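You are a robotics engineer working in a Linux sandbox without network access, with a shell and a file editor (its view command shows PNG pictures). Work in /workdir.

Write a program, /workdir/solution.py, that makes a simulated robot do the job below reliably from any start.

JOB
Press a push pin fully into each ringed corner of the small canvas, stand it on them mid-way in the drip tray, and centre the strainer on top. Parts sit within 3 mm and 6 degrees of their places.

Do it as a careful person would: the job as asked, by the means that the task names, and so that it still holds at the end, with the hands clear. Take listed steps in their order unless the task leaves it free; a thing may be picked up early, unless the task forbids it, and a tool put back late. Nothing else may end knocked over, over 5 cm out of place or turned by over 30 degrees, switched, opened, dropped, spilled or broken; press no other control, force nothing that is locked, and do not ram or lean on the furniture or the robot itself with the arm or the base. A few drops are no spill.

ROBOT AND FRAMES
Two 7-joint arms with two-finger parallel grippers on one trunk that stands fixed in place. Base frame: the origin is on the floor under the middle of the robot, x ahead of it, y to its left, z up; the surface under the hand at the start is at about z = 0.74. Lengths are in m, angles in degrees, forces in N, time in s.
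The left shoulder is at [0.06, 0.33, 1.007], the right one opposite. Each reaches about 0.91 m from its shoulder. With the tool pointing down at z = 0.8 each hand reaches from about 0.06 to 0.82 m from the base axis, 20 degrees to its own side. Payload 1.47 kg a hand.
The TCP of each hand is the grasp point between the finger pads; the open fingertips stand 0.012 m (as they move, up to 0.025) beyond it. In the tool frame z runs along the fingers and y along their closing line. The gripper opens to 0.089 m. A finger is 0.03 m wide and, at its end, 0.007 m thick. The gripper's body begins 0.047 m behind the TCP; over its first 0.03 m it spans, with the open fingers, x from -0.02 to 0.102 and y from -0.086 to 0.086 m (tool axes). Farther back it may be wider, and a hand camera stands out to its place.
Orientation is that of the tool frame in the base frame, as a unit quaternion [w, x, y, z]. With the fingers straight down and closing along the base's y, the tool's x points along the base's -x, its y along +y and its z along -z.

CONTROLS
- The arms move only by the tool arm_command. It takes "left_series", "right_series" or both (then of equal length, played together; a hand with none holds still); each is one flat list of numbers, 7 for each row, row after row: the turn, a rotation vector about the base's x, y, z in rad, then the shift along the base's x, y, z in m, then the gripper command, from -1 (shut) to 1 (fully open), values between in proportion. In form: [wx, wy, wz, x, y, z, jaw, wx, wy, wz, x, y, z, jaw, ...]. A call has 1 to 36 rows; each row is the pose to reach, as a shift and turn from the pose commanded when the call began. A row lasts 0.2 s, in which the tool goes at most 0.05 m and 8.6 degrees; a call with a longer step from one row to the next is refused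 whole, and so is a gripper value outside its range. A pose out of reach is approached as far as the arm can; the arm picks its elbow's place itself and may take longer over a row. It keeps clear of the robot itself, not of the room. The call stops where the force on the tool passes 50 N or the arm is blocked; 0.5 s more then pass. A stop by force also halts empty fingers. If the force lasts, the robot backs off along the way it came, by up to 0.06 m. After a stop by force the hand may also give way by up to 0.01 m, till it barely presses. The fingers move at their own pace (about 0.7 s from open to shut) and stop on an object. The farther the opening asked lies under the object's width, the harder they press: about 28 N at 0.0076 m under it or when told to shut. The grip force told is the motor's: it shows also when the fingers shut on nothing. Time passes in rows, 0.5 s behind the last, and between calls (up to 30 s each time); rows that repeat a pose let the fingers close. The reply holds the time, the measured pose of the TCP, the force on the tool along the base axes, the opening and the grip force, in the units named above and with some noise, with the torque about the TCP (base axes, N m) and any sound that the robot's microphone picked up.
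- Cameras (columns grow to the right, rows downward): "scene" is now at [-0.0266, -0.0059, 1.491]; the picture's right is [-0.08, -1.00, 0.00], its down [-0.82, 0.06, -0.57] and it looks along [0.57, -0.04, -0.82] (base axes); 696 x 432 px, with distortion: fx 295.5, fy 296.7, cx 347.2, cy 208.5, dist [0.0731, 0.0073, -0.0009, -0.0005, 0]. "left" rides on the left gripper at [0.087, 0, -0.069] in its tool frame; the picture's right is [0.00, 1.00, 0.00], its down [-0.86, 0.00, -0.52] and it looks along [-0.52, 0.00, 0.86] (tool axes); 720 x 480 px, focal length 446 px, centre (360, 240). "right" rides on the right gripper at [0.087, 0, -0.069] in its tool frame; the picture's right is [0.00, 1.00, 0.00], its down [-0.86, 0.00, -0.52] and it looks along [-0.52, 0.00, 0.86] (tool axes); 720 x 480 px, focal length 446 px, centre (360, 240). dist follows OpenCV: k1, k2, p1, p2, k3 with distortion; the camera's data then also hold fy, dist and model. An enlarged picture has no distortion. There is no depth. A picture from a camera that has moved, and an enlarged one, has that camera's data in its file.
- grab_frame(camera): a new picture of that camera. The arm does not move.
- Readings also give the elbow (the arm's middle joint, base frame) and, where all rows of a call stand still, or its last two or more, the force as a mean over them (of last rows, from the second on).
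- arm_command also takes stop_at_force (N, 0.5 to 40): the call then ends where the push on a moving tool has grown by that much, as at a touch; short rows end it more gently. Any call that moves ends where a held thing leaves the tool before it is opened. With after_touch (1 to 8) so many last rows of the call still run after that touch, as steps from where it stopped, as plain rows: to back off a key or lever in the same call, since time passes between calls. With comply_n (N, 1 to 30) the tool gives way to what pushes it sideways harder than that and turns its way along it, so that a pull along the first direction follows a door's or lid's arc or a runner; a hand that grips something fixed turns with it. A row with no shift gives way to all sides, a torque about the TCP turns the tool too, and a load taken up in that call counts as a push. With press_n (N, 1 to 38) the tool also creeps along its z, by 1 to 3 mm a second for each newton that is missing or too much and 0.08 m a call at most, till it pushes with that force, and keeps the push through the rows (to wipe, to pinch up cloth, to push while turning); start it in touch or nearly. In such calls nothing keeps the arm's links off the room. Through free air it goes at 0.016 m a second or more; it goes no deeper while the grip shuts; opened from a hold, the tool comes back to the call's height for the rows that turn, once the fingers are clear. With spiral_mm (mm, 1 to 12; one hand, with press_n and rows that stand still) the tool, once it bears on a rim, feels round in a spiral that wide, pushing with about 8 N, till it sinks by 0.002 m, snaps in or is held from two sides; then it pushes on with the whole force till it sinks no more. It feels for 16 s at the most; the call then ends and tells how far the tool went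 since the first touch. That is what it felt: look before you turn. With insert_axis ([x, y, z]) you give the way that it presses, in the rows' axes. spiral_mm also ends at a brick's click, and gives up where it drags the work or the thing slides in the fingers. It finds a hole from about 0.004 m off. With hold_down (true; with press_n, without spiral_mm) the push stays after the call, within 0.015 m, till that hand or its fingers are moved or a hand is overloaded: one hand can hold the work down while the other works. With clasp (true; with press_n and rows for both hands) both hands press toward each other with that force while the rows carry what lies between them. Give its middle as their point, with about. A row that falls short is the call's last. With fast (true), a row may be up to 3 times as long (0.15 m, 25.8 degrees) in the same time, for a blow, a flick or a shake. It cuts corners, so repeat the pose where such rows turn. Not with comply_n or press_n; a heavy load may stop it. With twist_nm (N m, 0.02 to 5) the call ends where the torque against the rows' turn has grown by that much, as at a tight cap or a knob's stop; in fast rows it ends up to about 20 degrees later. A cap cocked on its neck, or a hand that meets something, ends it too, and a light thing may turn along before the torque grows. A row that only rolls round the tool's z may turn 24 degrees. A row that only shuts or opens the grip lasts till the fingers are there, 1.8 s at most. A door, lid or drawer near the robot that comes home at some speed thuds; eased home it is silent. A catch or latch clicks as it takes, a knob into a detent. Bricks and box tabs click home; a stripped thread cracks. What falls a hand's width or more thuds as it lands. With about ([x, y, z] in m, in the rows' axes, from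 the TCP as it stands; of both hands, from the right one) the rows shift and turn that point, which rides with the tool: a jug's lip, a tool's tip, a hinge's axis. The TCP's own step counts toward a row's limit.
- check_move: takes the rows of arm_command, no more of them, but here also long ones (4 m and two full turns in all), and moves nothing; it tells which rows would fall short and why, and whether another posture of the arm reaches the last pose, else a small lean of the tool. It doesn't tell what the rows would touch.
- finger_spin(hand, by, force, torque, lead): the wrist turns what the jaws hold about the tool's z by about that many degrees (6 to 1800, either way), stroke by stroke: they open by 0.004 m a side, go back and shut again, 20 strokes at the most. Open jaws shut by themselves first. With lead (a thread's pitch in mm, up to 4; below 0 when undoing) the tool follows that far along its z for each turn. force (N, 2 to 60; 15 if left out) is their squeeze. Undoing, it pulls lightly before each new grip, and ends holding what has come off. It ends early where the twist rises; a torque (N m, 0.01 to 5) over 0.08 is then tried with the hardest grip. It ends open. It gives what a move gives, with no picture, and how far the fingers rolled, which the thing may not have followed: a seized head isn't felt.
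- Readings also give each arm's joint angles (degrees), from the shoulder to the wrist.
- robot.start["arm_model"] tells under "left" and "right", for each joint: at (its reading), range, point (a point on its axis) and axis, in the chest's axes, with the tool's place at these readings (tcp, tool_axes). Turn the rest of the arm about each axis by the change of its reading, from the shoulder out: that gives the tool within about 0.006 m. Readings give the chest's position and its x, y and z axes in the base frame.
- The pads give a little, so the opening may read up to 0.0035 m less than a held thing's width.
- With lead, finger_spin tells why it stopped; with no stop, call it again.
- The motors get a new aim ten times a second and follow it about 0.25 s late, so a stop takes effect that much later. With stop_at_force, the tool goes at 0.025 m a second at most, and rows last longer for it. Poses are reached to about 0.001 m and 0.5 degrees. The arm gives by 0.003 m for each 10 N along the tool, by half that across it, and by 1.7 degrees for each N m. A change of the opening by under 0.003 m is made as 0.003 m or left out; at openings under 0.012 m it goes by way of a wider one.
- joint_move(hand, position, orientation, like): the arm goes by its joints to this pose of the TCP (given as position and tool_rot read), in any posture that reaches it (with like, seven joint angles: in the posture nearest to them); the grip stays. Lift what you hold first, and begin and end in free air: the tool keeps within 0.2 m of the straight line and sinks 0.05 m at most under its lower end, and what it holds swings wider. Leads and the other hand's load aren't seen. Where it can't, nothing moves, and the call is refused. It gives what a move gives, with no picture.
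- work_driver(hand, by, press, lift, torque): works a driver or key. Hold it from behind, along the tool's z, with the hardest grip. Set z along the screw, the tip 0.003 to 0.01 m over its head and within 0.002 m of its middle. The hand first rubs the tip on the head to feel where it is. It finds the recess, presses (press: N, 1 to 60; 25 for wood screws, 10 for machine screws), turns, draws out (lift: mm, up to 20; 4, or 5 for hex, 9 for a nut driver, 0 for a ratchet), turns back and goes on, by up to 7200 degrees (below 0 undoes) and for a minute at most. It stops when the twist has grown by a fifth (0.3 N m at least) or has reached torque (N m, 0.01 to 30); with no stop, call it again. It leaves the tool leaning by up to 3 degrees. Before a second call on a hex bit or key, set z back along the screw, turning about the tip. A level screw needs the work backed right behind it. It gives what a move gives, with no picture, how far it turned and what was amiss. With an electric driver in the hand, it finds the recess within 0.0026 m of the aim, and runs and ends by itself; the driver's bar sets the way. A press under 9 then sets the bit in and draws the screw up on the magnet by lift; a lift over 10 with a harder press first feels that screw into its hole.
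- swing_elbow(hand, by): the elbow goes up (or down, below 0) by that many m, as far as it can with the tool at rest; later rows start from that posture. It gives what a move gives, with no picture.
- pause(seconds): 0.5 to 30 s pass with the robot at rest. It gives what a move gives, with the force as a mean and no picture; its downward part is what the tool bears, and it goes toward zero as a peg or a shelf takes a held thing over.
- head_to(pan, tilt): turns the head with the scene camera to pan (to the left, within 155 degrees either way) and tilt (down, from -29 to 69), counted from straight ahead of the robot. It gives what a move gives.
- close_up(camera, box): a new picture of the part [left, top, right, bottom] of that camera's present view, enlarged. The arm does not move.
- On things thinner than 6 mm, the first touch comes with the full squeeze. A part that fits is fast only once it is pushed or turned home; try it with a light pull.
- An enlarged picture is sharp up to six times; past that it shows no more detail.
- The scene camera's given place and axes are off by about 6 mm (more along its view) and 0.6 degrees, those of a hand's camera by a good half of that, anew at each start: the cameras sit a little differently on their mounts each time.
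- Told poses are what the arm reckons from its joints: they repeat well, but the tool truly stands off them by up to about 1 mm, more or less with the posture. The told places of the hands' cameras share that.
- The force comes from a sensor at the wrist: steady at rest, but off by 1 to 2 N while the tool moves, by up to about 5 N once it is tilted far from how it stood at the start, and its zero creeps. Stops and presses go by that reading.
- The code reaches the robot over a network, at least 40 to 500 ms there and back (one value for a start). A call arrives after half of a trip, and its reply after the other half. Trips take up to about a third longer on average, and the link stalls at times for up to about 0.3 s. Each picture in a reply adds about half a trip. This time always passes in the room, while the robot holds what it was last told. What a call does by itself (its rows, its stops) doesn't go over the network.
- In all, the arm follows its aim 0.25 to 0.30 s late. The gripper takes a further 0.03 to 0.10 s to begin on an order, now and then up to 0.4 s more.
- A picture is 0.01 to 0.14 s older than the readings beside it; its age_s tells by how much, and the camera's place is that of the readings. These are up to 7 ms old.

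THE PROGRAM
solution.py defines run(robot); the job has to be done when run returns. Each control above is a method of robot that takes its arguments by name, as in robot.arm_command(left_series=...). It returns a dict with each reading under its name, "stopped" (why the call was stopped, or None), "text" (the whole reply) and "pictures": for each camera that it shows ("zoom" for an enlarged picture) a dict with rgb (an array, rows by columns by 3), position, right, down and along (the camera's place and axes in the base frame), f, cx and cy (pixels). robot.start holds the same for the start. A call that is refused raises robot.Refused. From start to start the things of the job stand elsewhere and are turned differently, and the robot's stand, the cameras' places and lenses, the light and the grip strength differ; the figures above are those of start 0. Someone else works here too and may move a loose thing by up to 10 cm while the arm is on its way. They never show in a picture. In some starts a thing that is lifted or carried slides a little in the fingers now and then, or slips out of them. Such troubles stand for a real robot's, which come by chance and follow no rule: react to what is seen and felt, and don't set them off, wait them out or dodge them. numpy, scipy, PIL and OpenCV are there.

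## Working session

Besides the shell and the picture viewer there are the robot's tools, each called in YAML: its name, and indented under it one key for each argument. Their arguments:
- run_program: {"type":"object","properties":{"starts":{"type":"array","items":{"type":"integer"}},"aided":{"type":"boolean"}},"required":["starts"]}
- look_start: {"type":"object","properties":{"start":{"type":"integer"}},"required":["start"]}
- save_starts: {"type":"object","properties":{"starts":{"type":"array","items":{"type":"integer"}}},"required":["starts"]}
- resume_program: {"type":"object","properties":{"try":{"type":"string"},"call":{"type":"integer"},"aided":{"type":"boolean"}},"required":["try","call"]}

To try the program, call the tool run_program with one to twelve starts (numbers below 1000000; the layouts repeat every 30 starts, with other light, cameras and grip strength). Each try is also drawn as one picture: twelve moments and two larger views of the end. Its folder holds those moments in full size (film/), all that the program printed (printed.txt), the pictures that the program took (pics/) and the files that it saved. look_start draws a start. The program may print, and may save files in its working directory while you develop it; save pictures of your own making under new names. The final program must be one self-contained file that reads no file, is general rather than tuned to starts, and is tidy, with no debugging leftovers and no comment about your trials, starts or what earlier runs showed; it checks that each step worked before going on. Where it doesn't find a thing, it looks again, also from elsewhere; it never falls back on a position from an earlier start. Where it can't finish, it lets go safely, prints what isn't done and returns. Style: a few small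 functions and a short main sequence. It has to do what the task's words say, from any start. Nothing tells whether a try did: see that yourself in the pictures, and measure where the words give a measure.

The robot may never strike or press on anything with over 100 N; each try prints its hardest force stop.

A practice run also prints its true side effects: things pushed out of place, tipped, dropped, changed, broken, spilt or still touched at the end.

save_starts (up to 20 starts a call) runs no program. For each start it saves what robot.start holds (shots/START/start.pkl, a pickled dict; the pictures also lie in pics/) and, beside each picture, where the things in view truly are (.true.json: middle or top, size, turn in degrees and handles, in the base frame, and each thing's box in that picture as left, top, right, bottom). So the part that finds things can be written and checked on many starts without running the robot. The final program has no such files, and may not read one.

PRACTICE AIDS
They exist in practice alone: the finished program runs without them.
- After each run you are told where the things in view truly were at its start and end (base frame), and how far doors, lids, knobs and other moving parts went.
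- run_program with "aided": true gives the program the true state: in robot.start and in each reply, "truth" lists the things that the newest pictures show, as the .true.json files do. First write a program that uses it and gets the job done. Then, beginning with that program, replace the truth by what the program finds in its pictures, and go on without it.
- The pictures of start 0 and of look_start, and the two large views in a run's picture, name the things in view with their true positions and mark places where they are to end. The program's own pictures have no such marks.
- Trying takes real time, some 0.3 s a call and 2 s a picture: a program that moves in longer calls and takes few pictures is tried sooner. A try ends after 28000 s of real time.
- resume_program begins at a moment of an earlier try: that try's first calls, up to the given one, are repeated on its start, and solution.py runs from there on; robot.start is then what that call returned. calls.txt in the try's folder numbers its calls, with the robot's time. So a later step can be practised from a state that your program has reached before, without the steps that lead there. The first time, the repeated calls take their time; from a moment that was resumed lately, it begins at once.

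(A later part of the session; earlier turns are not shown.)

```bash
cd /workdir && cat src/45_worker.py src/50_grasp.py src/90_main.py dev/note.py dev/mk.sh dev/dbg.py dev/lib.py
```

```text
# ---------------------------------------------------------------- moving and looking among the things

PARKING = {hand: (np.array([0.3, 0.35 * SIDE[hand], 1.08]), pointing(0)) for hand in HANDS}


class Worker(Body):
    """The robot together with what it knows of the room."""

    def __init__(self, robot):
        super().__init__(robot)
        self.room = Room()
        self.load = {hand: np.zeros((0, 3)) for hand in HANDS}

    def spheres(self, hand, joints):
        """Middles and radii of balls that cover the arm from the elbow on."""
        points, _, axes = self.arms[hand].chain(joints)
        body = points[-1] + np.array([[0, 0, -0.25], [0, 0, -0.18], [0, 0, -0.1], [0, 0, -0.05], [0, 0, 0.005],
                                      CAMERA_IN_TOOL]) @ axes.T
        return (np.vstack([np.linspace(points[3], points[5], 6), body]),
                np.r_[[0.06] * 6, 0.055, 0.05, 0.06, 0.06, 0.025, 0.035])

    def clearance(self, hand, joints):
        """How far the arm in this posture, with its load, stays from the things and from the other arm."""
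        points, _, axes = self.arms[hand].chain(joints)
        outer = points[-1] + np.vstack([hand_points(self.opening[hand]), self.load[hand]]) @ axes.T
        middles, radii = self.spheres(hand, joints)
        others, other_radii = self.spheres(other(hand), self.joints(other(hand)))
        between = np.linalg.norm(middles[:, None] - others, axis=-1) - radii[:, None] - other_radii
        return min(self.room.gap(outer).min(), outer[:, 2].min() - TABLE - CORK_HEIGHT, between.min(),
                   (np.minimum(self.room.gap(middles), middles[:, 2] - TABLE - 0.02) - radii)[:8].min())

    def posture(self, hand, p, axes):
        """Joint angles for a pose in free air, or None."""
        joints = self.arms[hand].solve(p, axes)
        return joints if joints is not None and self.clearance(hand, joints) > 0.012 else None

    def can_work(self, hand, p, axes, back=APPROACH):
        """Whether the hand can come to this pose along its fingers, with room for its body."""
        body = p + hand_points(0.04)[len(finger_points(0.04)):] @ axes.T
        return (min(self.room.gap(body).min(), body[:, 2].min() - TABLE) > 0.004
                and self.arms[hand].solve(p, axes) is not None
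                and self.posture(hand, p - back * axes[:, 2], axes) is not None)

    def travel(self, hand, p, axes):
        """A long move, by way of raised postures if something is in the way."""
        begin, end = self.joints(hand), self.arms[hand].solve(p, axes)
        if end is None:
            raise Trouble(f"the {hand} hand can't reach its place")
        least = min(0.015, self.clearance(hand, begin) - 0.003, self.clearance(hand, end) - 0.003)
        lift = np.array([0, -18, 0, 0, 0, 0, 0])
        for route in ([end], [end + lift, end], [begin + lift, end], [begin + lift, end + lift, end],
                      [begin + lift, self.arms[hand].solve(*PARKING[hand]), end + lift, end]):
            steps = [self.joints(hand)] + route
            if all(self.clearance(hand, joints) > least for a, b in zip(steps, route)
                   for joints in np.linspace(a, b, 10)[1:]):
                try:
                    for joints in route:
                        self.by_joints(hand, joints)
                except self.robot.Refused:
                    continue
                return self.is_at(hand, p, axes) or self.go(hand, p, axes)
        raise Trouble(f"the {hand} hand finds no free way")

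    def park(self, hand):
        if not self.is_at(hand, *PARKING[hand]):
            self.travel(hand, *PARKING[hand])

    def take_over(self, hand):
        """Clears the table for this hand."""
        self.park(other(hand))

    def view(self, hand, target, distance, stances, zoom=None):
        """A picture of the target from the first stance (heading off the arm's, lean) that can be taken."""
        for off, lean in stances:
            pose = camera_pose(target, distance, bearing(hand, target) + off, lean)
            if self.posture(hand, *pose) is not None:
                self.travel(hand, *pose)
                return self.look(hand, target, zoom) if zoom else self.look(hand)
        raise Trouble(f"the {hand} camera can't get a view")

    def view_from_above(self, hand, target, distance, zoom=None, first=0):
        stances = [(first + off, lean) for lean in (CAMERA_TILT, 45, 60) for off in (0, 30, -30, 60, -60, 90, -90)]
        return self.view(hand, target, distance, stances, zoom)

    def locate(self, shape, near, hand, distance=0.36):
        """Finds a thing that was last seen near here, looking from farther off if need be."""
        self.take_over(hand)
        for height, half, first in ((distance, 0.03, 0), (0.48, 0.16, 0), (0.48, 0.16, 45), (0.48, 0.2, -45)):
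            spot = shape.find([self.view_from_above(hand, near, height, first=first)], near, half)
            if spot and height > distance:
                spot = shape.find([self.view_from_above(hand, spot.place, distance)], spot.place, 0.03) or spot
            if spot:
                return spot
        raise Trouble(f"the {shape.name} is not to be seen")


def nearer_hand(p):
    return min(HANDS, key=lambda hand: np.linalg.norm(p - SHOULDER[hand]) + 0.03 * SIDE[hand])


def same_way_round(canvas, before):
    """The canvas with its corners numbered as they were before."""
    return Spot(canvas.place, before.yaw + wrap(canvas.yaw - before.yaw, 90)) if before else canvas


def calibrate(worker, hand):
    """Works out how this hand's camera sits on its mount, from the canvas's rings."""
    worker.take_over(hand)
    for _ in range(3):
        canvas = worker.room.canvas = worker.locate(CANVAS, worker.room.canvas.place, hand)
        sightings = []
        for off, lean in ((0, 5), (90, 35), (-90, 35)):
            view = worker.view(hand, canvas.place, 0.28, [(off * k, lean + more) for k in (1, 0.7, 0.4)
                                                          for more in (0, -15, 15)])
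            seen = CANVAS.find([view], canvas.place, 0.02)
            rings = [find_ring(view, ring) for ring in ring_places(same_way_round(seen, canvas))] if seen else []
            sightings += [(view.picture, k, view.pixel(ring)) for k, ring in enumerate(rings) if ring is not None]
        if len(sightings) >= 9:
            correction, misfit = camera_correction(sightings, canvas)
            if misfit < 0.8:
                worker.correction[hand] = correction
                return
    raise Trouble(f"the {hand} camera can't be matched with its hand")


def survey(worker, needed=(CANVAS, TRAY, STRAINER)):
    """Looks over the whole table from above and notes where things are; returns the views."""
    room, views = worker.room, []
    for first, targets in SURVEYS:
        for hand in HANDS[::-1]:
            worker.take_over(hand)
            views += [worker.view_from_above(hand, np.array([x, y, TABLE]), 0.48, first=first) for x, y in targets[hand]]
        found = {shape.name: shape.find(views, WORK_MIDDLE, WORK_HALF) for shape in (*needed, CORK, LEAFLET)}
        if all(found[shape.name] for shape in needed):
            break
    room.canvas = same_way_round(found[CANVAS.name], room.canvas) if found.get(CANVAS.name) else room.canvas
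    room.tray, room.strainer = found.get(TRAY.name) or room.tray, found.get(STRAINER.name) or room.strainer
    room.cork, room.leaflet = found[CORK.name] or room.cork, found[LEAFLET.name] or room.leaflet
    for shape in needed:
        if not found[shape.name]:
            raise Trouble(f"the {shape.name} is not to be seen")
    return views


def loose_places(room, views):
    """Where green things lie that are neither seated in the canvas nor printed on the leaflet."""
    def is_printed(place):
        u, v, _ = room.leaflet.local(place)
        return v > 0.004 and abs(u) < LEAFLET_HALF + 0.1 * (v > 0.05)
    return [place for place in green_places(views, WORK_MIDDLE, WORK_HALF)
            if not (room.leaflet and is_printed(place))
            and all(np.linalg.norm((place - pin.root)[:2]) > 0.017 for pin in room.seated())]


# ---------------------------------------------------------------- how to take a pin

@dataclass
class Grasp:
    """A pose to take a pin in. By the "collar" it can be handed over, by the "head" it can be pressed
    in at once, and in any other way ("body") it can only be laid down somewhere better."""
    part: str
    place: np.ndarray
    axes: np.ndarray
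    width: float
    merit: float

    @property
    def opening(self):
        return self.width + 2 * PLAY


def overhang(held):
    """How far from the needle's root toward the head the pads reach, for a pin given in the tool frame."""
    offsets = pad_outline() - held.root
    along = -offsets @ held.axis
    near = np.linalg.norm(offsets + along[:, None] * held.axis, axis=1) < FINGER_HALF + 0.003
    return along[near].max()


def square_holds(pin):
    """Yields (part, tool axes, the two points that the pads touch) for pads that close across the pin."""
    for roll in range(0, 360, 15 if abs(pin.axis[2]) > 0.95 else 10):
        y = turn(pin.axis, roll) @ square_to(pin.axis)[:, 1]
        for slant in range(-180, 180, 10):
            z = turn(y, slant) @ pin.axis
            if angle(z, -UP) < MAX_LEAN:
                part = "head" if abs(slant) <= 20 else "collar" if abs(slant) >= 80 else "body"
                rim = pin.at(-0.0185 if part == "head" else -0.0015)
                yield part, frame(z, np.cross(y, z)), rim + np.outer([-1, 1], PIN_RADIUS * y)


def oblique_holds(pin):
    """The same for pads that close at any other angle to the pin."""
    outline = np.vstack(pin.rims() + [pin.at(NEEDLE)])
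    for yaw in range(0, 360, 10):
        for lean, roll in ((0, 0), (0, -8), (0, 8), (-15, 0), (15, 0), (-30, 0), (30, 0)):
            axes = turn(level(yaw), roll) @ pointing(yaw, lean)
            if abs(axes[:, 1] @ pin.axis) > 0.2:
                yield "body", axes, outline[np.argsort(outline @ axes[:, 1])[[0, -1]]]


def pin_grasps(room, pin, neighbours, holds):
    """The ways in which the open fingers fit round this pin, the best first."""
    grasps = []
    spots = grid((-0.012, 0.012), (0, 0), (TIP - 0.01, TIP - 0.002), step=0.00101)[::2]
    for part, axes, contacts in holds(pin):
        half = np.diff(contacts @ axes, axis=0)[0] / 2
        hold = np.minimum(FINGER_HALF - abs(half[0]) - np.abs(spots[:, 0]), TIP - abs(half[2]) - spots[:, 2])
        places = contacts.mean(0) - spots @ axes.T
        fingers = places[:, None] + finger_points(2 * (half[1] + PLAY)) @ axes.T
        fits = (hold > 0.0018) & (fingers[..., 2].min(1) > room.floor(pin.middle) + 0.0002)
        for k, free in zip(np.flatnonzero(fits), room.gap(fingers[fits], neighbours).min(1)):
            if free > 0.0008:
                held = pin.in_tool(places[k], axes)
                firm = hold[k] > 0.0035 and (part != "collar" or overhang(held) < 0.0085)
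                kind = part if firm else "body"
                merit = (1e3 * (min(hold[k], 0.008 if kind == "head" else 0.006) + 1.5 * min(free, 0.004))
                         - 0.06 * angle(axes[:, 2], -UP) - 2 * (holds is oblique_holds) + 4 * (kind != "body"))
                grasps.append(Grasp(kind, places[k], axes, 2 * half[1], merit - 10 * abs(spots[k, 0])))
    return sorted(grasps, key=lambda grasp: -grasp.merit)


# ---------------------------------------------------------------- the job

def get_ready(worker):
    """Raises both hands, finds the things and matches the cameras with the hands."""
    for hand in HANDS:
        place = worker.pose(hand)[0]
        worker.go(hand, at_height(place, max(place[2], PARKING[hand][0][2])))
    survey(worker)
    for hand in HANDS:
        calibrate(worker, hand)


def run(robot):
    worker = Worker(robot)
    get_ready(worker)
    checkpoint(worker, 'ready')
    press_in_pins(worker)
    checkpoint(worker, 'pins')
    for hand in HANDS:
        worker.park(hand)


import pickle as _pk
np.set_printoptions(precision=4, suppress=True, linewidth=200, legacy='1.25')
import time as _time
_T0 = _time.time(); _T = [0]; MAXT = 2
_N = [0]; _LOG = open('log.txt', 'w'); _W = []
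def things(b, name, near=None, r=.04):
    tr = b.told.get('truth')
    if tr is None: return []
    return [(t['centre'], t['tilt'], t['yaw']) for t in (tr['things'] if isinstance(tr, dict) else tr) if name in t['name'] and (near is None or np.linalg.norm(t['centre'] - near) < r)]
def note(*a, seen=None, pins=(), worker=None, quiet=False):
    out = []
    for x in a:
        if isinstance(x, Pin): out.append(f"Pin({(x.root*1e3).round(1)},{x.axis.round(2)})")
        elif isinstance(x, Spot): out.append(f"Spot({(x.place[:2]*1e3).round(1)},{x.yaw:.1f})")
        else: out.append(str(x))
    if pins and worker and things(worker, 'pin', pins[0].middle):
        t = min(things(worker, 'pin', pins[0].middle), key=lambda t: np.linalg.norm(t[0] - pins[0].middle))
        out.append(f"err {(1e3*(pins[0].at(-.0055)-t[0])).round(1)} dtilt {angle(pins[0].axis,-UP)-t[1]:.1f}")
    if seen:
        _N[0] += 1; ims = []
        for s in seen:
            v = s.view; im = np.ascontiguousarray(np.clip(v.rgb*1.3, 0, 255).astype(np.uint8))
            for q in s.outline: cv2.circle(im, tuple(int(x) for x in q), 2, (255, 0, 0), -1)
            for p in pins:
                for r in p.rims(): cv2.polylines(im, [cv2.convexHull(v.pixel(r).astype(np.int32))], True, (255, 255, 0), 1)
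            ims.append(im)
        cv2.imwrite(f'note{_N[0]:02d}.jpg', np.hstack(ims)[..., ::-1]); out.append(f'#{_N[0]}')
    print(f"[{_W[0].ncalls} {_W[0].told['time_s']:.0f}s r{_time.time()-_T0:.0f}]", *out, file=_LOG, flush=True)
_call = Body.call
def _counted(self, control, **k):
    if not _W: _W.append(self); self.ncalls = 0
    try: r = _call(self, control, **k)
    except self.robot.Refused as e:
        note('REFUSED', control, str(e)[:150], k.get('hand'), self.joints(k.get('hand','left')).round(), np.round(k.get('like',0))); self.ncalls += 1; raise
    self.ncalls += 1
    for l in r['text'].split('\n'):
        if l.startswith('heard') and 'snap' not in l: note(l)
    if r.get('stopped') and 'as much as was asked' not in r['stopped']: note('STOP', r['stopped'][:150])
    return r
Body.call = _counted
_ti = Trouble.__init__
def _tinit(self, *a):
    _ti(self, *a)
    if _W: note('TROUBLE', *a)
    _T[0] += 1
    if _T[0] > MAXT: raise SystemExit('too many troubles')
Trouble.__init__ = _tinit

def checkpoint(w, name):
    note('checkpoint', name)
    r = {k: ((v.place, v.yaw) if isinstance(v, Spot) else v) for k, v in vars(w.room).items()}
    _pk.dump((r, w.correction, w.opening, w.load), open(name + '.pkl', 'wb'))
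def restore(robot, path):
    w = Worker(robot)
    r, w.correction, w.opening, w.load = _pk.load(open(path, 'rb'))
    w.room = Room(**{k: (Spot(*v) if isinstance(v, tuple) else v) for k, v in r.items()})
    s = _pk.load(open('/workdir/shots/0/start.pkl', 'rb'))
    print([k for k in robot.start['pictures']])
    _W.append(w); w.ncalls = 0
    return w
cd /workdir; cat src/*.py dev/note.py $1 > solution.py; python3 -m pyflakes solution.py 2>/dev/null || python3 -c "import ast;ast.parse(open('solution.py').read())"

import pickle as _pk
np.set_printoptions(precision=4, suppress=True, linewidth=170)
def show(b, h, tag=''):
    L = b.told
    print(tag, h[0], L['time_s'], L[h + '_position'], 'F', L[h + '_contact_force'], 'w', L[h + '_gripper_width'], round(L[h + '_finger_force']), (L['stopped'] or '')[:50], [l[:260] for l in L['text'].split('\n') if not l.startswith(('left_','right_','chest','head','time_s','left joints','right joints','truth','stopped'))])
def things(b, name, near=None, r=.04):
    tr = b.told['truth']
    return [(t['centre'], t['tilt'], t['yaw']) for t in (tr['things'] if isinstance(tr, dict) else tr) if name in t['name'] and (near is None or np.linalg.norm(t['centre'] - near) < r)]
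def resumed(robot):
    s = _pk.load(open('/workdir/shots/0/start.pkl', 'rb'))
    print('keys', [k for k in s if k not in robot.start])
    for k in s:
        if k not in robot.start: robot.start[k] = s[k]
    robot.start['pictures'] = {**s['pictures'], **robot.start['pictures']}
    b = Body(robot)
    for h in HANDS: b.opening[h] = 0 if b.told[h + '_finger_force'] > 5 else b.width(h)
    return b
import glob,pickle,json
for _f in sorted(glob.glob('/workdir/src/*.py')): exec(compile(open(_f).read(),_f,'exec'))
np.set_printoptions(precision=4,suppress=True,linewidth=170)
def start(s): return pickle.load(open(f'/workdir/shots/{s}/start.pkl','rb'))
def loadpic(f):
    p=json.load(open(f[:-4]+'.json')); p={k:np.array(v) if isinstance(v,list) else v for k,v in p.items()}
    p['rgb']=cv2.imread(f)[...,::-1].copy(); return p
def data(run):
    meta,T=pickle.load(open(f'/workdir/runs/{run}/data.pkl','rb'))
    for k,(h,p,at) in meta.items(): p['rgb']=cv2.imdecode(p['rgb'],1)
    return meta,T
def mont(ims,cols,sc=.5,out='/workdir/dev/m.png',names=None):
    o=[]
    for k,i in enumerate(ims):
        i=np.nan_to_num(i)
        if i.ndim==2: i=np.dstack([i]*3)
        i=cv2.resize(np.clip(i,0,255).astype(np.uint8),None,fx=sc,fy=sc,interpolation=cv2.INTER_AREA)
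        if names: cv2.putText(i,str(names[k]),(3,14),0,.45,(255,0,0),1)
        o.append(i)
    H=max(i.shape[0] for i in o);W=max(i.shape[1] for i in o)
    o=[np.pad(i,((0,H-i.shape[0]),(0,W-i.shape[1]),(0,0))) for i in o]
    while len(o)%cols:o.append(o[0]*0)
    cv2.imwrite(out,np.vstack([np.hstack(o[i:i+cols]) for i in range(0,len(o),cols)])[...,::-1])
```

```bash
cd /workdir && cat src/60_pins.py
```

```text
# ---------------------------------------------------------------- the pins

class Moved(Trouble):
    """A thing is no longer where it was seen."""


def inspect_pin(worker, place):
    """The pin at about this place, and its neighbours."""
    hand, room = nearer_hand(place), worker.room
    worker.take_over(hand)
    target = at_height(place, room.floor(place) + 0.008)
    views = [worker.view_from_above(hand, target, 0.22, zoom=4)]
    for stances in ([(off, lean) for off in (0, 25, -25, 50, -50) for lean in (0, 62, 10)],
                    [(off, lean) for lean in (60, 5, 50) for off in (60, -60, 35, -35, 90, -90)]):
        if len(Silhouette(views[0], target).outline) < 30:
            break
        views.append(worker.view(hand, target, 0.22, stances, zoom=4))
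        pins = sorted(find_pins(views, target), key=lambda pin: np.linalg.norm(pin.middle - target))
        if pins:
            return [laid_flat(pin, room.floor(pin.middle)) for pin in pins]
    raise Moved("no pin is where one was seen")


def laid_flat(pin, floor):
    """A pin that seems to lie on the floor, put right onto it."""
    if abs(pin.axis[2]) > 0.14 or abs(pin.middle[2] - floor - PIN_RADIUS) > 0.0035:
        return pin
    return Pin.around(at_height(pin.middle, floor + 0.0072), unit(level(heading(pin.axis)) + 0.03 * UP))


def choose_grasp(worker, pin, neighbours, skip=0):
    """The best hand and grasp for a pin, after skipping so many unlike ones that were tried before."""
    options = []
    for holds in (square_holds, oblique_holds):
        checked = set()
        for grasp in pin_grasps(worker.room, pin, neighbours, holds):
            key = grasp.part, grasp.axes.tobytes()
            if key not in checked and len(checked) < 80:
                checked.add(key)
                hands = [hand for hand in HANDS if worker.can_work(hand, grasp.place, grasp.axes)]
                if hands:
                    options.append((grasp, min(hands, key=lambda hand: stretch(hand, grasp.place, grasp.axes))))
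                    if len(options) % (skip + 1) == 0:
                        break
        if len(options) > skip and options[skip][0].merit > 10:
            break
    if not options:
        raise Trouble("the fingers don't fit round a pin")
    return sorted(options, key=lambda option: -option[0].merit)[min(skip, len(options) - 1)]


def pick_pin(worker, hand, grasp, pin):
    """Takes the pin up; returns its pose in the tool frame."""
    held, back = pin.in_tool(grasp.place, grasp.axes), -grasp.axes[:, 2]
    worker.take_over(hand)
    worker.grip(hand, grasp.opening)
    worker.travel(hand, grasp.place + APPROACH * back, grasp.axes)
    worker.go(hand, grasp.place + 0.035 * back, grasp.axes)
    seen = [Silhouette(worker.look(hand, pin.middle, 4), pin.middle)]
    again = refine_pin(seen, pin, np.eye(3)[:2], UP[None])
    if support(seen, again) < 0.3 or np.linalg.norm(again.middle - pin.middle) > 0.005 or angle(again.axis, pin.axis) > 8:
        worker.go(hand, grasp.place + APPROACH * back)
        raise Moved("a pin is no longer where it was")
    place = grasp.place + again.middle - pin.middle
    worker.go(hand, place + 0.02 * back, grasp.axes)
    worker.settle(hand, place + 0.02 * back, grasp.axes)
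    short = worker.feel(hand, place)
    if short > 0.0025:
        worker.go(hand, place + APPROACH * back, grasp.axes)
        raise Trouble("the fingers met something on their way to a pin")
    worker.settle(hand, place + (short + 0.0005) * back * (short > 0), grasp.axes)
    worker.grip(hand, 0.0)
    worker.go(hand, place + 0.015 * UP, grasp.axes, speed=0.04)
    worker.go(hand, place + 0.015 * UP + (APPROACH - 0.01) * back, grasp.axes)
    check_holding(worker, hand)
    return held


def check_holding(worker, hand):
    if worker.width(hand) < 0.008:
        raise Trouble(f"the {hand} hand holds no pin")


def lay_pin_down(worker, hand, held):
    """Lays the pin down in a free part of the tray; returns where."""
    room = worker.room
    spots = room.tray.world(grid((-0.06, 0.06), (-0.06, 0.06), (0, 0), step=0.015))
    spots[:, 2] = TABLE + TRAY_FLOOR + PIN_RADIUS
    free = np.minimum(room.gap(spots, [Pin.around(place, UP) for place in room.loose]), 0.045)
    near = np.linalg.norm(spots - SHOULDER[hand], axis=1)
    rise = np.clip(np.degrees(np.arctan2(held.axis[2], abs(held.axis[0]))), -30, 30) * -np.sign(held.axis[0] or 1)
    for spot in spots[np.argsort(0.1 * near - free)]:
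        for off in (0, 30, -30, 60, -60, 90, -90):
            axes = pointing(bearing(hand, spot) + off, -rise * (abs(held.axis[0]) > 0.5 or abs(held.axis[2]) > 0.5))
            place = spot - axes @ held.middle
            if worker.can_work(hand, place + 0.002 * UP, axes):
                worker.take_over(hand)
                worker.travel(hand, place - APPROACH * axes[:, 2], axes)
                worker.go(hand, place + 0.018 * UP, axes)
                worker.feel(hand, place - 0.002 * UP, 3.0, speed=0.015)
                worker.shift(hand, 0.0007 * UP)
                worker.grip(hand, worker.width(hand) + 0.012)
                worker.shift(hand, -APPROACH * axes[:, 2])
                return spot
    raise Trouble("there is no place to lay a pin down")


def meetings(worker, giver, slant):
    """Yields a place and the giver's axes at which both hands point down alike at a thing between them.

    The taker's fingers are turned from the giver's by `slant`, about the giver's y.
    """
    half = turn([0, 1, 0], slant / 2)
    between = frame(half[:, 2], -np.sign(slant) * half[:, 0])
    tray = worker.room.tray.place
    for height in (0.85, 0.89, 0.94, 1.0):
        for share in (1, 0.75, 0.5, 0.25, 0):
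            place = at_height(share * tray + (1 - share) * np.array([0.45, 0.0, 0.0]), height)
            for forward in (0, 20, 35):
                for yaw in (0, -20, 20):
                    down = turn(UP, yaw) @ pointing(0, forward)[:, 2]
                    yield place, frame(down, level(yaw - 90 * SIDE[giver])) @ between.T


def taking_pose(pin, giver_axes, held):
    """The pose in which the other hand holds this pin by its head."""
    y = giver_axes[:, 1] * (1 if held.axis[2] > -0.7 else -1)
    axes = frame(pin.axis, np.cross(y, pin.axis))
    return pin.at(-max(overhang(held) + 0.0025, 0.0085) - TIP), axes


def pin_meeting(worker, giver, held):
    """The poses of the giver and of the taker for handing this pin over."""
    for place, axes in meetings(worker, giver, np.degrees(np.arctan2(held.axis[0], held.axis[2]))):
        poses = {giver: (place - axes @ held.middle, axes)}
        poses[other(giver)] = taking_pose(held.in_world(*poses[giver]), axes, held)
        if all(worker.posture(hand, p - back * tool[:, 2], tool) is not None
               for hand, (p, tool) in poses.items() for back in (0, APPROACH)):
            return poses
    raise Trouble("the hands can't meet")


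def measure_held(worker, hand, held, watchers=()):
    """The pin's pose in this hand, as its camera and those of the watchers see it."""
    check_holding(worker, hand)
    place, axes = worker.pose(hand)
    pin = Pin(held.root * [1, 0, 1], unit(held.axis * [1, 0, 1])).in_world(place, axes)
    views = [worker.look(camera, pin.middle, 3) for camera in (hand, *watchers)]
    for _ in range(2):
        pin, match = match_held(views, pin, axes[:, 1])
        note("held", hand, pin.in_tool(place, axes), round(match, 2), pins=[pin], worker=worker)
        if match > 0.42:
            break
    if match < 0.36:
        raise Trouble("the pin in the hand is not to be seen")
    return pin.in_tool(place, axes)


def back_off(pose, by=APPROACH):
    return pose[0] - by * pose[1][:, 2], pose[1]


def hand_over_pin(worker, giver, held):
    """Passes a pin to the other hand, which takes it by its head; returns its pose there."""
    taker = other(giver)
    poses = pin_meeting(worker, giver, held)
    worker.travel(giver, *poses[giver])
    check_holding(worker, giver)
    worker.grip(taker, 0.026)
    worker.travel(taker, *back_off(poses[taker]))
    held = measure_held(worker, giver, held, [taker])
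    if overhang(held) > 0.0115:
        raise Trouble("the pin's head doesn't stand out of the fingers")
    pin = held.in_world(*worker.pose(giver))
    pose = taking_pose(pin, worker.pose(giver)[1], held)
    worker.go(taker, *back_off(pose, 0.02))
    worker.settle(taker, *back_off(pose, 0.02))
    if worker.feel(taker, pose[0]) > 0.002 or not 0.0115 < worker.grip(taker, 0.0) < 0.016:
        worker.grip(taker, 0.026)
        worker.go(taker, *back_off(pose))
        raise Trouble("the other hand missed the pin's head")
    worker.grip(giver, 0.03)
    worker.go(giver, *back_off(worker.pose(giver)))
    return pin.in_tool(*worker.pose(taker))


def press(worker, hand, aim, axes, lowest, force):
    """Presses straight down over `aim`, in steps, till the TCP is this low, the force is reached or it snaps.

    The arm gives outward under the load, so each step also steers back. Returns whether it snapped.
    """
    arm = at_height(aim - SHOULDER[hand], 0)
    rest = worker.force(hand)[2]
    for _ in range(60):
        height, push = worker.pose(hand)[0][2], worker.force(hand)[2] - rest
        if height < lowest or push > force:
            break
        inward = 0.25 * PRESS_STEP * arm / (arm @ arm) * (push > 1.5)
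        worker.play({hand: [(at_height(aim, height - PRESS_STEP) - inward, axes, 0.0)] * 2})
        note("press", round(1e3 * (worker.pose(hand)[0][2] - aim[2]), 1), (1e3 * (worker.pose(hand)[0] - aim)[:2]).round(1), worker.force(hand), quiet=True)
        if "heard: snap" in worker.told["text"]:
            return True
    return False


def upright_pose(worker, hand, ring, held):
    """A pose in which the held pin sits in this ring."""
    for off in (0, 20, -20, 45, -45, 70, -70, 100, -100):
        axes = pointing(bearing(hand, ring) + off)
        axes = swing(axes @ held.axis, -UP) @ axes
        if worker.can_work(hand, ring + HOVER * UP - axes @ held.root, axes, 0.035):
            return ring - axes @ held.root, axes
    raise Trouble("a ring is out of reach")


def find_ring_below(worker, hand, number, held):
    """Brings the held pin over this ring; returns the ring's exact place."""
    room = worker.room
    for _ in range(3):
        ring = ring_places(room.canvas)[number]
        place, axes = upright_pose(worker, hand, ring, held)
        worker.travel(hand, *back_off((place + HOVER * UP, axes), 0.035))
        worker.go(hand, place + HOVER * UP, axes)
        check_holding(worker, hand)
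        found = find_ring(worker.look(hand, ring, 4), ring, 0.004)
        if found is not None:
            return found
        worker.shift(hand, 0.035 * UP)
        room.canvas = same_way_round(worker.locate(CANVAS, room.canvas.place, hand), room.canvas)
    raise Trouble("a ring is not to be seen")


def insert_pin(worker, hand, number, held):
    """Presses the held pin into this ring and lets go of it."""
    worker.take_over(hand)
    for _ in range(3):
        ring = find_ring_below(worker, hand, number, held)
        held = measure_held(worker, hand, held)
        if held.axis[2] < 0.85 or held.root[2] < TIP + 0.002:
            raise Trouble("the pin sits badly in the fingers")
        place, axes = upright_pose(worker, hand, ring, held)
        worker.go(hand, place + (NEEDLE + 0.003) * UP, axes, speed=0.05)
        worker.settle(hand, place + (NEEDLE + 0.003) * UP, axes)
        rest = worker.force(hand)[2]
        snapped = press(worker, hand, place, axes, place[2] + 0.004, 7)
        if worker.pose(hand)[0][2] - place[2] < NEEDLE - 0.0015:
            snapped = snapped or press(worker, hand, place, axes, place[2] - 0.002, 28 - worker.force(hand)[2] + rest)
            relieve(worker, hand, place, axes, rest)
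            worker.grip(hand, 0.026)
            worker.go(hand, place + 0.02 * UP, axes)
            note("snapped", snapped)
            return press_home(worker, hand, ring, pointing(heading(axes[:, 0])))
        relieve(worker, hand, place, axes, rest)
        worker.go(hand, place + (HOVER + 0.035) * UP, axes)
    raise Trouble("the needle did not find its hole")


def relieve(worker, hand, aim, axes, rest):
    """Takes the load off after a press without pushing the work aside."""
    arm = at_height(aim - SHOULDER[hand], 0)
    for _ in range(12):
        if worker.force(hand)[2] - rest < 2.5:
            break
        outward = 0.5 * PRESS_STEP * arm / (arm @ arm)
        worker.play({hand: [(at_height(aim, worker.pose(hand)[0][2] + 2 * PRESS_STEP) + outward, axes, 0.0)]})


def press_home(worker, hand, ring, axes):
    """Feels with closed fingertips whether the pin is fully in, and presses it home if it isn't."""
    home = ring + (PIN_LENGTH + TIP) * UP
    worker.go(hand, home + 0.013 * UP, axes)
    worker.grip(hand, 0.0)
    rest = worker.force(hand)[2]
    worker.feel(hand, home - 0.003 * UP, 3.0, speed=0.012)
    note("top", 1e3 * (worker.pose(hand)[0] - home))
    if worker.pose(hand)[0][2] > home[2] + 0.0015:
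        press(worker, hand, home, axes, home[2] + 0.0005, 36)
    height = worker.pose(hand)[0][2] - home[2]
    relieve(worker, hand, home, axes, rest)
    worker.go(hand, home + 0.04 * UP, axes)
    if abs(height) > 0.002:
        raise Trouble("a pin did not go fully in")


def fit_one_pin(worker, place, skip):
    """Takes the pin at this place to an empty ring, or, if it is hard to take, to a better place."""
    room = worker.room
    pin, *neighbours = inspect_pin(worker, place)
    grasp, hand = choose_grasp(worker, pin, neighbours, skip)
    note("grasp", hand, grasp.part, round(grasp.merit, 1), pin, len(neighbours), worker=worker)
    held = pick_pin(worker, hand, grasp, pin)
    if grasp.part == "body":
        room.loose.insert(0, lay_pin_down(worker, hand, held))
        return
    if grasp.part == "collar":
        hand, held = other(hand), hand_over_pin(worker, hand, held)
    number = min(set(range(4)) - room.filled)
    insert_pin(worker, hand, number, held)
    room.filled.add(number)


def free_hands(worker):
    """After a mishap: lifts both hands clear and lays down a pin that one of them still holds."""
    for hand in HANDS:
        place, axes = worker.pose(hand)
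        if worker.clearance(hand, worker.joints(hand)) < 0.012:
            worker.play({hand: worker.line(hand, place - 0.05 * axes[:, 2], speed=0.05)})
    for hand in HANDS:
        if worker.opening[hand] == 0 and worker.width(hand) > 0.008:
            lay_pin_down(worker, hand, Pin(np.array([0.01, 0, 0.018]), np.array([1.0, 0, 0])))


def press_in_pins(worker):
    room, mishaps = worker.room, []
    for _ in range(24):
        if len(room.filled) == 4:
            return
        try:
            if not room.loose:
                room.loose = loose_places(room, survey(worker))
                room.loose.sort(key=lambda place: -room.gap(place, [Pin.around(p, UP) for p in room.loose if p is not place]))
                note("loose", np.round(room.loose, 3).tolist())
                room.loose.sort(key=lambda place: sum(np.linalg.norm(place - p) < 0.02 for p in mishaps))
            if room.loose:
                place = room.loose.pop(0)
                fit_one_pin(worker, place, sum(np.linalg.norm(place - p) < 0.02 for p in mishaps))
        except Trouble as trouble:
            print(f"Trying again: {trouble}.")
            mishaps.append(place)
            free_hands(worker)
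            room.loose = []
    raise Trouble(f"only {len(room.filled)} of the four pins are in")
```

```bash
cd /workdir && cat src/35_pinvision.py src/37_held.py; ls runs runs/015_start9 runs/015_start9/film; cat runs/015_start9/log.txt | head -120
```

```text
# ---------------------------------------------------------------- seeing pins

@dataclass(eq=False)
class Pin:
    """A pin's pose: the root of its needle and the way that the needle points."""
    root: np.ndarray
    axis: np.ndarray

    @classmethod
    def around(cls, middle, axis):
        return cls(middle + axis * PIN_LENGTH / 2, axis)

    @property
    def middle(self):
        return self.at(-PIN_LENGTH / 2)

    def at(self, along):
        return self.root + along * self.axis

    def in_tool(self, place, axes):
        return Pin((self.root - place) @ axes, self.axis @ axes)

    def in_world(self, place, axes):
        return Pin(place + axes @ self.root, axes @ self.axis)

    def rims(self, count=32):
        """For each of the pin's parts, points on its two rims."""
        circle = level(np.arange(count) * 360 / count) @ square_to(self.axis).T
        return [np.vstack([self.at(a) + radius * circle, self.at(b) + radius * circle])
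                for a, b, radius in PIN_PARTS]


def green_places(views, middle, half):
    """The middles of the pin-sized green patches on the table."""
    picture, points = top_view(views, at_height(middle, TABLE + 0.01), half, 0.001)
    density = cv2.GaussianBlur((greenness(picture) > 0).astype(np.float32), None, 5.0)
    places = []
    for row, column in np.argwhere((density == ndimage.maximum_filter(density, 13)) & (density > 0.25)):
        if all(np.linalg.norm(points[row, column] - place) > 0.012 for place in places):
            places.append(points[row, column])
    return places


class Silhouette:
    """What is green in a view near a place: its outline, and each pixel's depth inside it in mm."""

    def __init__(self, view, near, reach=0.021):
        self.view = view
        self.scale = view.focal / np.linalg.norm(near - view.place) / 1e3
        rgb = cv2.GaussianBlur(view.rgb, None, 1.2)
        core = cv2.morphologyEx((greenness(rgb) > 0).astype(np.uint8), cv2.MORPH_OPEN, np.ones((3, 3)))
        tint = 0.68 * ratio(rgb, 1, 0) + 0.32 * ratio(rgb, 1, 2)
        gap = self.distances(1 - core)
        around = np.r_[tint[(gap > 2.5) & (gap < 6)], 0]
        green = ((gap < 2.2) & (tint > np.median(around) + 0.085) | (core > 0)).astype(np.uint8)
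        green = cv2.morphologyEx(green, cv2.MORPH_OPEN, np.ones((3, 3)))
        green = cv2.morphologyEx(green, cv2.MORPH_CLOSE, np.ones((7, 7)))
        lines = [line for line in cv2.findContours(green, cv2.RETR_EXTERNAL, cv2.CHAIN_APPROX_NONE)[0]
                 if cv2.contourArea(line) > 12 * self.scale ** 2]
        green = cv2.drawContours(0 * green, lines, -1, 1, cv2.FILLED)
        self.depth = self.distances(green) - self.distances(1 - green)
        pixels = np.vstack([line[:, 0] for line in lines] + [np.zeros((0, 2), int)])
        pixels = pixels[(pixels > 1).all(1) & (pixels < np.array(green.shape[::-1]) - 2).all(1)]
        pixels = pixels[np.linalg.norm(pixels - view.pixel(near), axis=1) < 1e3 * reach * self.scale]
        self.stride = max(1, round(0.5 * self.scale))
        self.outline = pixels[::self.stride].astype(float)

    def distances(self, mask):
        return np.minimum(cv2.distanceTransform(mask, cv2.DIST_L2, 3) / self.scale, 50)

    def depth_at(self, points):
        pixels = np.clip(np.rint(self.view.pixel(points)).astype(int), 0, np.array(self.depth.shape[::-1]) - 1)
        return self.depth[pixels[..., 1], pixels[..., 0]]

    def misfit(self, pin):
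        """How far the outline's pixels lie outside of this pin's silhouette, in mm."""
        gaps = []
        for rims in pin.rims():
            hull = self.view.pixel(rims)
            hull = hull[cv2.convexHull(hull.astype(np.float32), returnPoints=False)[:, 0]]
            normals = unit((np.roll(hull, -1, 0) - hull) @ [[0, -1], [1, 0]])
            gaps.append((self.outline @ normals.T - (hull * normals).sum(1)).max(1))
        return np.min(gaps, 0) / self.scale

    def support(self, pin):
        """About the share of the pin's contour that the outline follows."""
        hull = cv2.convexHull(self.view.pixel(np.vstack(pin.rims())).astype(np.float32))
        return np.exp(-(self.misfit(pin) / 0.4) ** 2).sum() * self.stride / cv2.arcLength(hull, True)


def support(silhouettes, pin):
    return np.mean([silhouette.support(pin) for silhouette in silhouettes])


def refine_pin(silhouettes, pin, shifts=np.eye(3), spins=None, tolerances=(0.8, 0.2)):
    """Shifts and turns a pin, in the given directions only, till it fits the silhouettes."""
    spins = square_to(pin.axis).T[:2] if spins is None else spins

    def moved(x):
        axis = Rotation.from_rotvec(x[len(shifts):] @ spins / 10).apply(pin.axis)
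        return Pin.around(pin.middle + x[:len(shifts)] @ shifts / 1e3, axis)

    def misfit(x):
        return np.concatenate([silhouette.misfit(moved(x - 10)) for silhouette in silhouettes] + [(x - 10) / 20])

    x = np.full(len(shifts) + len(spins), 10.0)
    for tolerance in tolerances:
        x = least_squares(misfit, x, loss="cauchy", f_scale=tolerance, diff_step=1e-3, max_nfev=20, ftol=1e-3).x
    return moved(x - 10)


def needle_evidence(view, pin):
    """Above zero if the picture shows a needle where this pose has one, below zero if it shows none."""
    sight = unit(view.place - pin.root)
    side = unit(np.cross(pin.axis, sight) + 1e-9)
    along = np.linspace(0.002, NEEDLE - 0.001, 12)
    if pin.axis @ sight < 0:
        along = along[along * np.tan(np.radians(angle(pin.axis, -sight))) > 0.0085]
    if len(along) == 0:
        return 0.0
    across = np.array([-0.0021, -0.0004, 0.0, 0.0004, 0.0021])
    colours = np.log(view.sample(view.rgb, pin.at(along[:, None, None]) + across[:, None] * side) + 12)
    tones = np.dstack([colours[..., 0] - colours[..., 2], colours[..., 0] - colours[..., 1], colours[..., 1] / 3])
    contrast = np.linalg.norm(tones[:, 1:4, None] - tones[:, None, ::4], axis=-1).min(2).max(1)
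    return np.nansum(np.clip(contrast / 0.08 - 1, -1, 1)) / 12


def pin_guesses(silhouettes, middles):
    """The few most unlike poses, with one of these middles, that lie wholly on green."""
    axes = [unit(level(yaw) + rise * UP) for rise, step in ((0, 12), (0.35, 18), (0.8, 24), (2, 36))
            for yaw in range(0, 360 if rise else 180, step)] + [UP]
    shapes = np.array([np.vstack(Pin.around(np.zeros(3), axis).rims(8)[::2]) for axis in axes])
    spill = sum(np.clip(-silhouette.depth_at(middles[:, None, None] + shapes), 0, 3).mean(2)
                for silhouette in silhouettes)
    guesses = []
    for flat in np.argsort(spill, axis=None)[:300]:
        guess = Pin.around(middles[flat // len(axes)], axes[flat % len(axes)])
        if len(guesses) < 5 and all(np.linalg.norm(guess.middle - known.middle) > 0.006
                                    or abs(guess.axis @ known.axis) < 0.87 for known in guesses):
            guesses.append(guess)
    return guesses


def find_pins(views, near):
    """The pins around this place, out of two views from different sides."""
    silhouettes = [Silhouette(view, near, 0.045) for view in views]
    middles = at_height(near, TABLE) + grid((-0.03, 0.03), (-0.03, 0.03), (0.007, 0.037), step=0.002)
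    middles = middles[np.min([silhouette.depth_at(middles) for silhouette in silhouettes], 0) > 3.6]
    pins = []
    while len(middles) and len(pins) < 4:
        guesses = pin_guesses(silhouettes, middles[::len(middles) // 400 + 1])
        best = max((refine_pin(silhouettes, guess) for guess in guesses), key=lambda pin: support(silhouettes, pin))
        ends = [refine_pin(silhouettes, Pin.around(best.middle, sign * best.axis), tolerances=[0.2]) for sign in (1, -1)]
        best = max(ends, key=lambda pin: support(silhouettes, pin)
                   + 0.15 * np.mean([needle_evidence(view, pin) for view in views]))
        if min(silhouette.support(best) for silhouette in silhouettes) < 0.25 or support(silhouettes, best) < 0.35:
            break
        pins.append(best)
        middles = middles[np.linalg.norm(middles - best.middle, axis=1) > 0.0135]
        for silhouette in silhouettes:
            silhouette.outline = silhouette.outline[silhouette.misfit(best) > 0.6]
    return pins


def visible_edges(view, pin, side):
    """Points on the edges that a pin shows between two pads that close along `side`, and their tangents."""
    axes = frame(pin.axis, np.cross(side, pin.axis))
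    circle = level(np.arange(5, 360, 10.0)) @ axes.T
    points = [pin.at(along) + radius * circle for *ends, radius in PIN_PARTS for along in ends]
    tangents = [np.cross(pin.axis, circle)] * len(points)
    start, end, waist = PIN_PARTS[1]
    points += [pin.at(np.linspace(start, end, 12)[:, None]) + sign * waist * side for sign in (-1, 1)]
    points, tangents = np.vstack(points), np.vstack(tangents + [pin.axis] * 24)
    sights = (points[:, None] + np.linspace(0.0005, 0.025, 50)[:, None] * unit(view.place - pin.middle) - pin.root) @ axes
    hidden = np.any([(a < sights[..., 2]) & (sights[..., 2] < b) & (np.hypot(sights[..., 0], sights[..., 1]) < radius - 1e-4)
                     for a, b, radius in PIN_PARTS], (0, 2))
    shown = ~hidden & (np.abs((points - pin.root) @ side) < 0.0065)
    return points[shown], tangents[shown]


def edge_strengths(view, blur):
    """For twelve directions in the picture, how sharply the colour changes across them (0 to 1)."""
    colours = cv2.GaussianBlur(np.log(view.rgb + 12), None, blur)
    down, right = np.gradient(colours, axis=(0, 1))
    steps = [blur * np.linalg.norm(x * down - y * right, axis=2) for x, y, _ in level(np.arange(12) * 15.0)]
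    return np.array([step / (step + 0.08) for step in steps]) - 0.5 * np.min(steps, 0) / (np.min(steps, 0) + 0.08)


def match_held(views, pin, side):
    """Slides and turns a pin between two pads till its edges match the pictures; returns it and the match.

    The first view is that of the holding hand. Another hand's view may be a little off to the side.
    """
    plane = np.array([pin.axis, np.cross(side, pin.axis)])
    for reach, step, swing_range, blur in ((0.007, 0.0005, 30, 0.0003), (0.0008, 0.0002, 4, 0.00015)):
        shifts = grid((-reach, reach), (-reach, reach), step=step)
        turns = np.linspace(-swing_range, swing_range, 21)
        scores = -(shifts ** 2).sum(1) * 600 - (turns[:, None] / 150) ** 2
        for view in views:
            points, tangents = visible_edges(view, pin, side)
            strengths = edge_strengths(view, blur * view.focal / np.linalg.norm(pin.middle - view.place))
            ways = np.rint(heading((view.pixel(points + 1e-4 * tangents) - view.pixel(points)).T) / 15).astype(int) % 12
            turned = np.array([pin.middle + (points - pin.middle) @ turn(side, by).T for by in turns])
            u, v = np.moveaxis(np.rint(view.pixel(turned[:, None] + (shifts @ plane)[:, None])).astype(int), -1, 0)
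            rows, columns = strengths.shape[1:]
            scores += np.max([strengths[ways, v.clip(0, rows - 1), (u + aside).clip(0, columns - 1)].mean(2)
                              for aside in (range(-4, 5, 2) if view is views[0] else range(-16, 17, 4))], 0) / len(views)
        k, m = np.unravel_index(scores.argmax(), scores.shape)
        pin = Pin.around(pin.middle + shifts[m] @ plane, turn(side, turns[k]) @ pin.axis)
    return pin, scores.max()
runs:
002_start1
004_start0
005_start0
006_start0
006_start17
006_start19
006_start2
007_start0
008_start0
009_start0
010_start0
010_start11
010_start17
010_start19
010_start2
010_start23
011_start9
012_start9
013_start9
014_start9
015_start9

runs/015_start9:
calls.txt
film
film.png
log.txt
pics
pins.pkl
printed.txt
ready.pkl
solution.py

runs/015_start9/film:
00_0s.png
01_28s.png
02_47s.png
03_74s.png
04_103s.png
05_131s.png
06_154s.png
07_195s.png
08_245s.png
09_305s.png
10_357s.png
11_427s.png
[33 60s r48] checkpoint ready
[42 74s r64] loose [[0.696, 0.148, 0.75], [0.626, -0.049, 0.75], [0.663, 0.047, 0.75], [0.626, 0.13, 0.75]]
[46 86s r73] grasp left collar 15.8 Pin([685.4 148.2 751.5],[-1.    0.    0.03]) 0
[62 116s r95] held left Pin([-9.  -0.  18.1],[ 1.   -0.   -0.01]) 0.42 err [ 0.7  1.3 -1.2] dtilt -1.0
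[62 116s r97] held left Pin([-9.  -0.  18.1],[ 1.   -0.   -0.01]) 0.42 err [ 0.7  1.3 -1.2] dtilt -1.0
[74 134s r113] held right Pin([ 1.2  0.  31.5],[-0.02 -0.    1.  ]) 0.58 err [0.3 0.8 0.5] dtilt -0.8
[76 138s r116] press 10.3 [0.7 0.1] [0.2 0.  0.3]
[77 139s r117] press 9.5 [-0.4 -0.2] [-0.1 -0.4  0.2]
[78 140s r118] press 8.2 [-0.1  0.1] [-0.6 -0.6  2.7]
[79 141s r119] press 7.6 [0.  0.2] [-0.7 -0.8  3.5]
[80 142s r119] press 7.2 [-0.4  0.2] [0.3 0.2 4.8]
[81 143s r120] press 6.9 [-0.5  0.1] [-0.3 -0.2  5.7]
[82 144s r121] press 6.6 [-0.1 -0.3] [-0.4  0.5  7.2]
[83 145s r122] press 5.7 [0.3 0. ] [-1.9 -1.3  9.6]
[84 146s r123] press 5.6 [ 0.3 -0.1] [-0.7  0.  10.1]
[85 147s r124] press 5.2 [0.5 0. ] [ 0.9  0.7 11.4]
[86 148s r125] press 5.1 [0.3 0. ] [ 0.9  0.3 12.7]
[87 149s r126] press 4.9 [ 0.1 -0.1] [ 1.5  0.1 13.5]
[88 150s r127] press 4.7 [ 0.  -0.2] [ 1.2  0.8 14.7]
[89 151s r128] press 4.1 [-0.5 -0.3] [ 1.   0.3 16.8]
[90 152s r129] press 3.8 [-0.5 -0.4] [ 0.7  0.3 18.3]
[91 153s r130] press 0.0 [-0.6 -0.3] [ 0.7  0.7 15.3]
[97 159s r135] snapped True
[100 163s r137] top [ 1.7544  0.4063 -0.3   ]
[105 169s r142] grasp right collar 15.8 Pin([623.  -38.8 747.5],[-0.3   0.95  0.03]) 0
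[124 195s r161] held right Pin([-8.5 -0.  18.6],[ 1.   -0.    0.01]) 0.54 err [0.6 1.  0.4] dtilt -0.6
[136 212s r176] held left Pin([-0.9 -0.  37. ],[0.02 0.   1.  ]) 0.62 err [ 0.9  0.3 -1.2] dtilt -0.6
[138 215s r180] press 11.3 [0.2 0.3] [-0.1  0.1  0. ]
[139 216s r181] press 9.7 [ 0.2 -0.1] [-0.2  0.  -0.1]
[140 217s r182] press 7.7 [-0.1 -0.2] [-0.4  0.   0.1]
[141 218s r183] press 7.3 [ 0.3 -0.4] [ 0.1 -0.1  1.1]
[142 219s r184] press 6.6 [-0.3 -0.2] [ 1.1 -0.9  3. ]
[143 220s r185] press 5.8 [0.3 0.3] [ 0.8 -0.5  4.2]
[144 222s r186] press 5.4 [-0.  -0.2] [-0.2 -0.2  6.1]
[145 222s r187] press 5.1 [-0.2 -0.1] [ 1.2 -0.8  7.5]
[146 224s r188] press 4.5 [-0.1  0.1] [ 0.4 -0.4  9.6]
[147 225s r189] press 4.1 [-0.2  0.1] [ 0.3 -1.4 10. ]
[148 226s r191] press 3.6 [-0.   0.5] [-0.5 -0.6 12.7]
[149 227s r192] press 3.3 [-0.4  0.2] [ 0.1 -0.3 14. ]
[150 228s r192] press 2.9 [-0.5  0.3] [ 0.1 -0.7 15.4]
[151 229s r193] press 2.3 [-0.   0.6] [-0.4 -0.2 17.7]
[152 230s r194] press -0.7 [-0.4  0.3] [ 1.4 -1.1 14. ]
[158 236s r200] snapped True
[161 240s r202] top [ 0.2466 -0.1513  0.    ]
[167 248s r209] grasp right collar 15.8 Pin([670.2  41.1 751.5],[ 0.79 -0.61  0.03]) 0
[186 271s r231] held right Pin([ 7.7 -0.  18.3],[-1.   -0.    0.01]) 0.53 err [-0.   0.8 -1.6] dtilt 0.2
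[199 289s r248] held left Pin([-1.2 -0.  37.6],[0.01 0.   1.  ]) 0.65 err [ 1.1  1.1 -2.2] dtilt -0.0
[203 294s r252] press 10.3 [-0.2 -0.1] [ 0.  -0.2 -0.1]
[204 295s r253] press 8.5 [-0.   0.1] [ 0.2 -0.1 -0.2]
[205 296s r254] press 7.7 [ 0.2 -0.4] [ 0.2 -0.2 -0.2]
[206 297s r255] press 5.4 [-0.3  0.7] [ 0.  -0.2  0.2]
[207 298s r256] press 5.0 [-0.1 -0.4] [-0.5  0.5  1.5]
[208 299s r257] press 4.3 [0.3 0.3] [0.1 0.1 2.8]
[209 300s r258] press 4.0 [ 0.2 -0. ] [ 0.6 -0.2  4.1]
[210 301s r259] press 3.4 [-0.1  0.4] [ 0.7 -0.6  5.5]
[211 302s r260] press 3.0 [-0.   0.2] [-0.4  1.2  7.4]
[212 304s r261] press 2.9 [-0.2  0.3] [0.6 0.3 8.5]
[213 305s r262] press 2.0 [ 0.3 -0. ] [ 0.2  0.8 10.2]
[214 306s r263] press 1.6 [0.3 0.1] [ 0.3  0.1 11.1]
[215 307s r264] press 1.4 [-0.  -0.2] [ 0.9  0.2 12.2]
[216 308s r266] press 0.9 [-0.1 -0.1] [ 0.5  0.3 14.8]
[217 309s r267] press 0.7 [-0.2  0.1] [ 0.5 -0.5 15.9]
[218 310s r268] press 0.4 [-0.4 -0.2] [ 1.2 -0.3 17. ]
[219 311s r269] press -3.0 [-0.5  0.4] [ 1.6 -1.7 13.9]
[225 317s r274] snapped True
[228 321s r277] top [ 0.1252 -0.4786 -0.6   ]
[233 327s r283] grasp left body 9.5 Pin([621.2 138.9 751.5],[-0.42  0.91  0.03]) 0
[253 352s r302] grasp left collar 15.8 Pin([661.6 158.  751.5],[-0.16  0.99  0.03]) 0
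[271 374s r322] held left Pin([-7.8 -0.  18.5],[ 1. -0. -0.]) 0.61 err [ 0.2  1.5 -2. ] dtilt 0.3
[282 391s r336] held right Pin([-1.  -0.  34.4],[0.01 0.   1.  ]) 0.44 err [-0.9 -0.3 -1.5] dtilt -0.4
[287 397s r341] press 10.1 [ 0.1 -0.3] [-0.3  0.   0.3]
[288 398s r342] press 9.3 [0.2 1.1] [-0.4  0.1  0.2]
[289 399s r343] press 7.5 [-0.1 -0.4] [-0.6  0.   0.6]
[290 400s r344] press 6.8 [ 0.1 -0.5] [-1.2 -0.7  2.1]
[291 401s r345] press 6.2 [ 0.1 -0.5] [ 0.3 -1.4  3.7]
[292 402s r346] press 5.6 [-0.2 -0.3] [ 0.4 -1.5  4.8]
[293 403s r347] press 5.2 [-0.2 -0.4] [ 1.2 -1.6  5.7]
[294 404s r347] press 4.8 [0.  0.1] [ 0.6 -1.7  7.5]
[295 405s r348] press 4.5 [0.  0.4] [-0.8 -1.4  9.4]
[296 406s r349] press 3.8 [-0.1  0.3] [ 0.5 -1.  10.2]
[297 407s r350] press 3.5 [-0.1  0.3] [-0.3 -0.3 11.5]
[298 408s r351] press 3.3 [-0.3  0.3] [ 0.6 -0.2 12.4]
[299 409s r352] press 2.8 [0.1 0.5] [-0.3  0.3 15.2]
[300 410s r353] press 2.6 [-0.1  0.2] [-0.3  0.7 16.4]
[301 411s r354] press 2.3 [-0.6  0.1] [ 0.5  1.2 17.3]
[302 412s r355] press 2.0 [-0.2  0.2] [ 0.4  1.1 19.2]
[303 413s r356] press -1.9 [-0.8 -0.2] [ 0.4  2.1 15.8]
[309 419s r361] snapped True
[312 423s r364] top [ 0.2424  0.1134 -0.6   ]
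[313 424s r365] checkpoint pins
```

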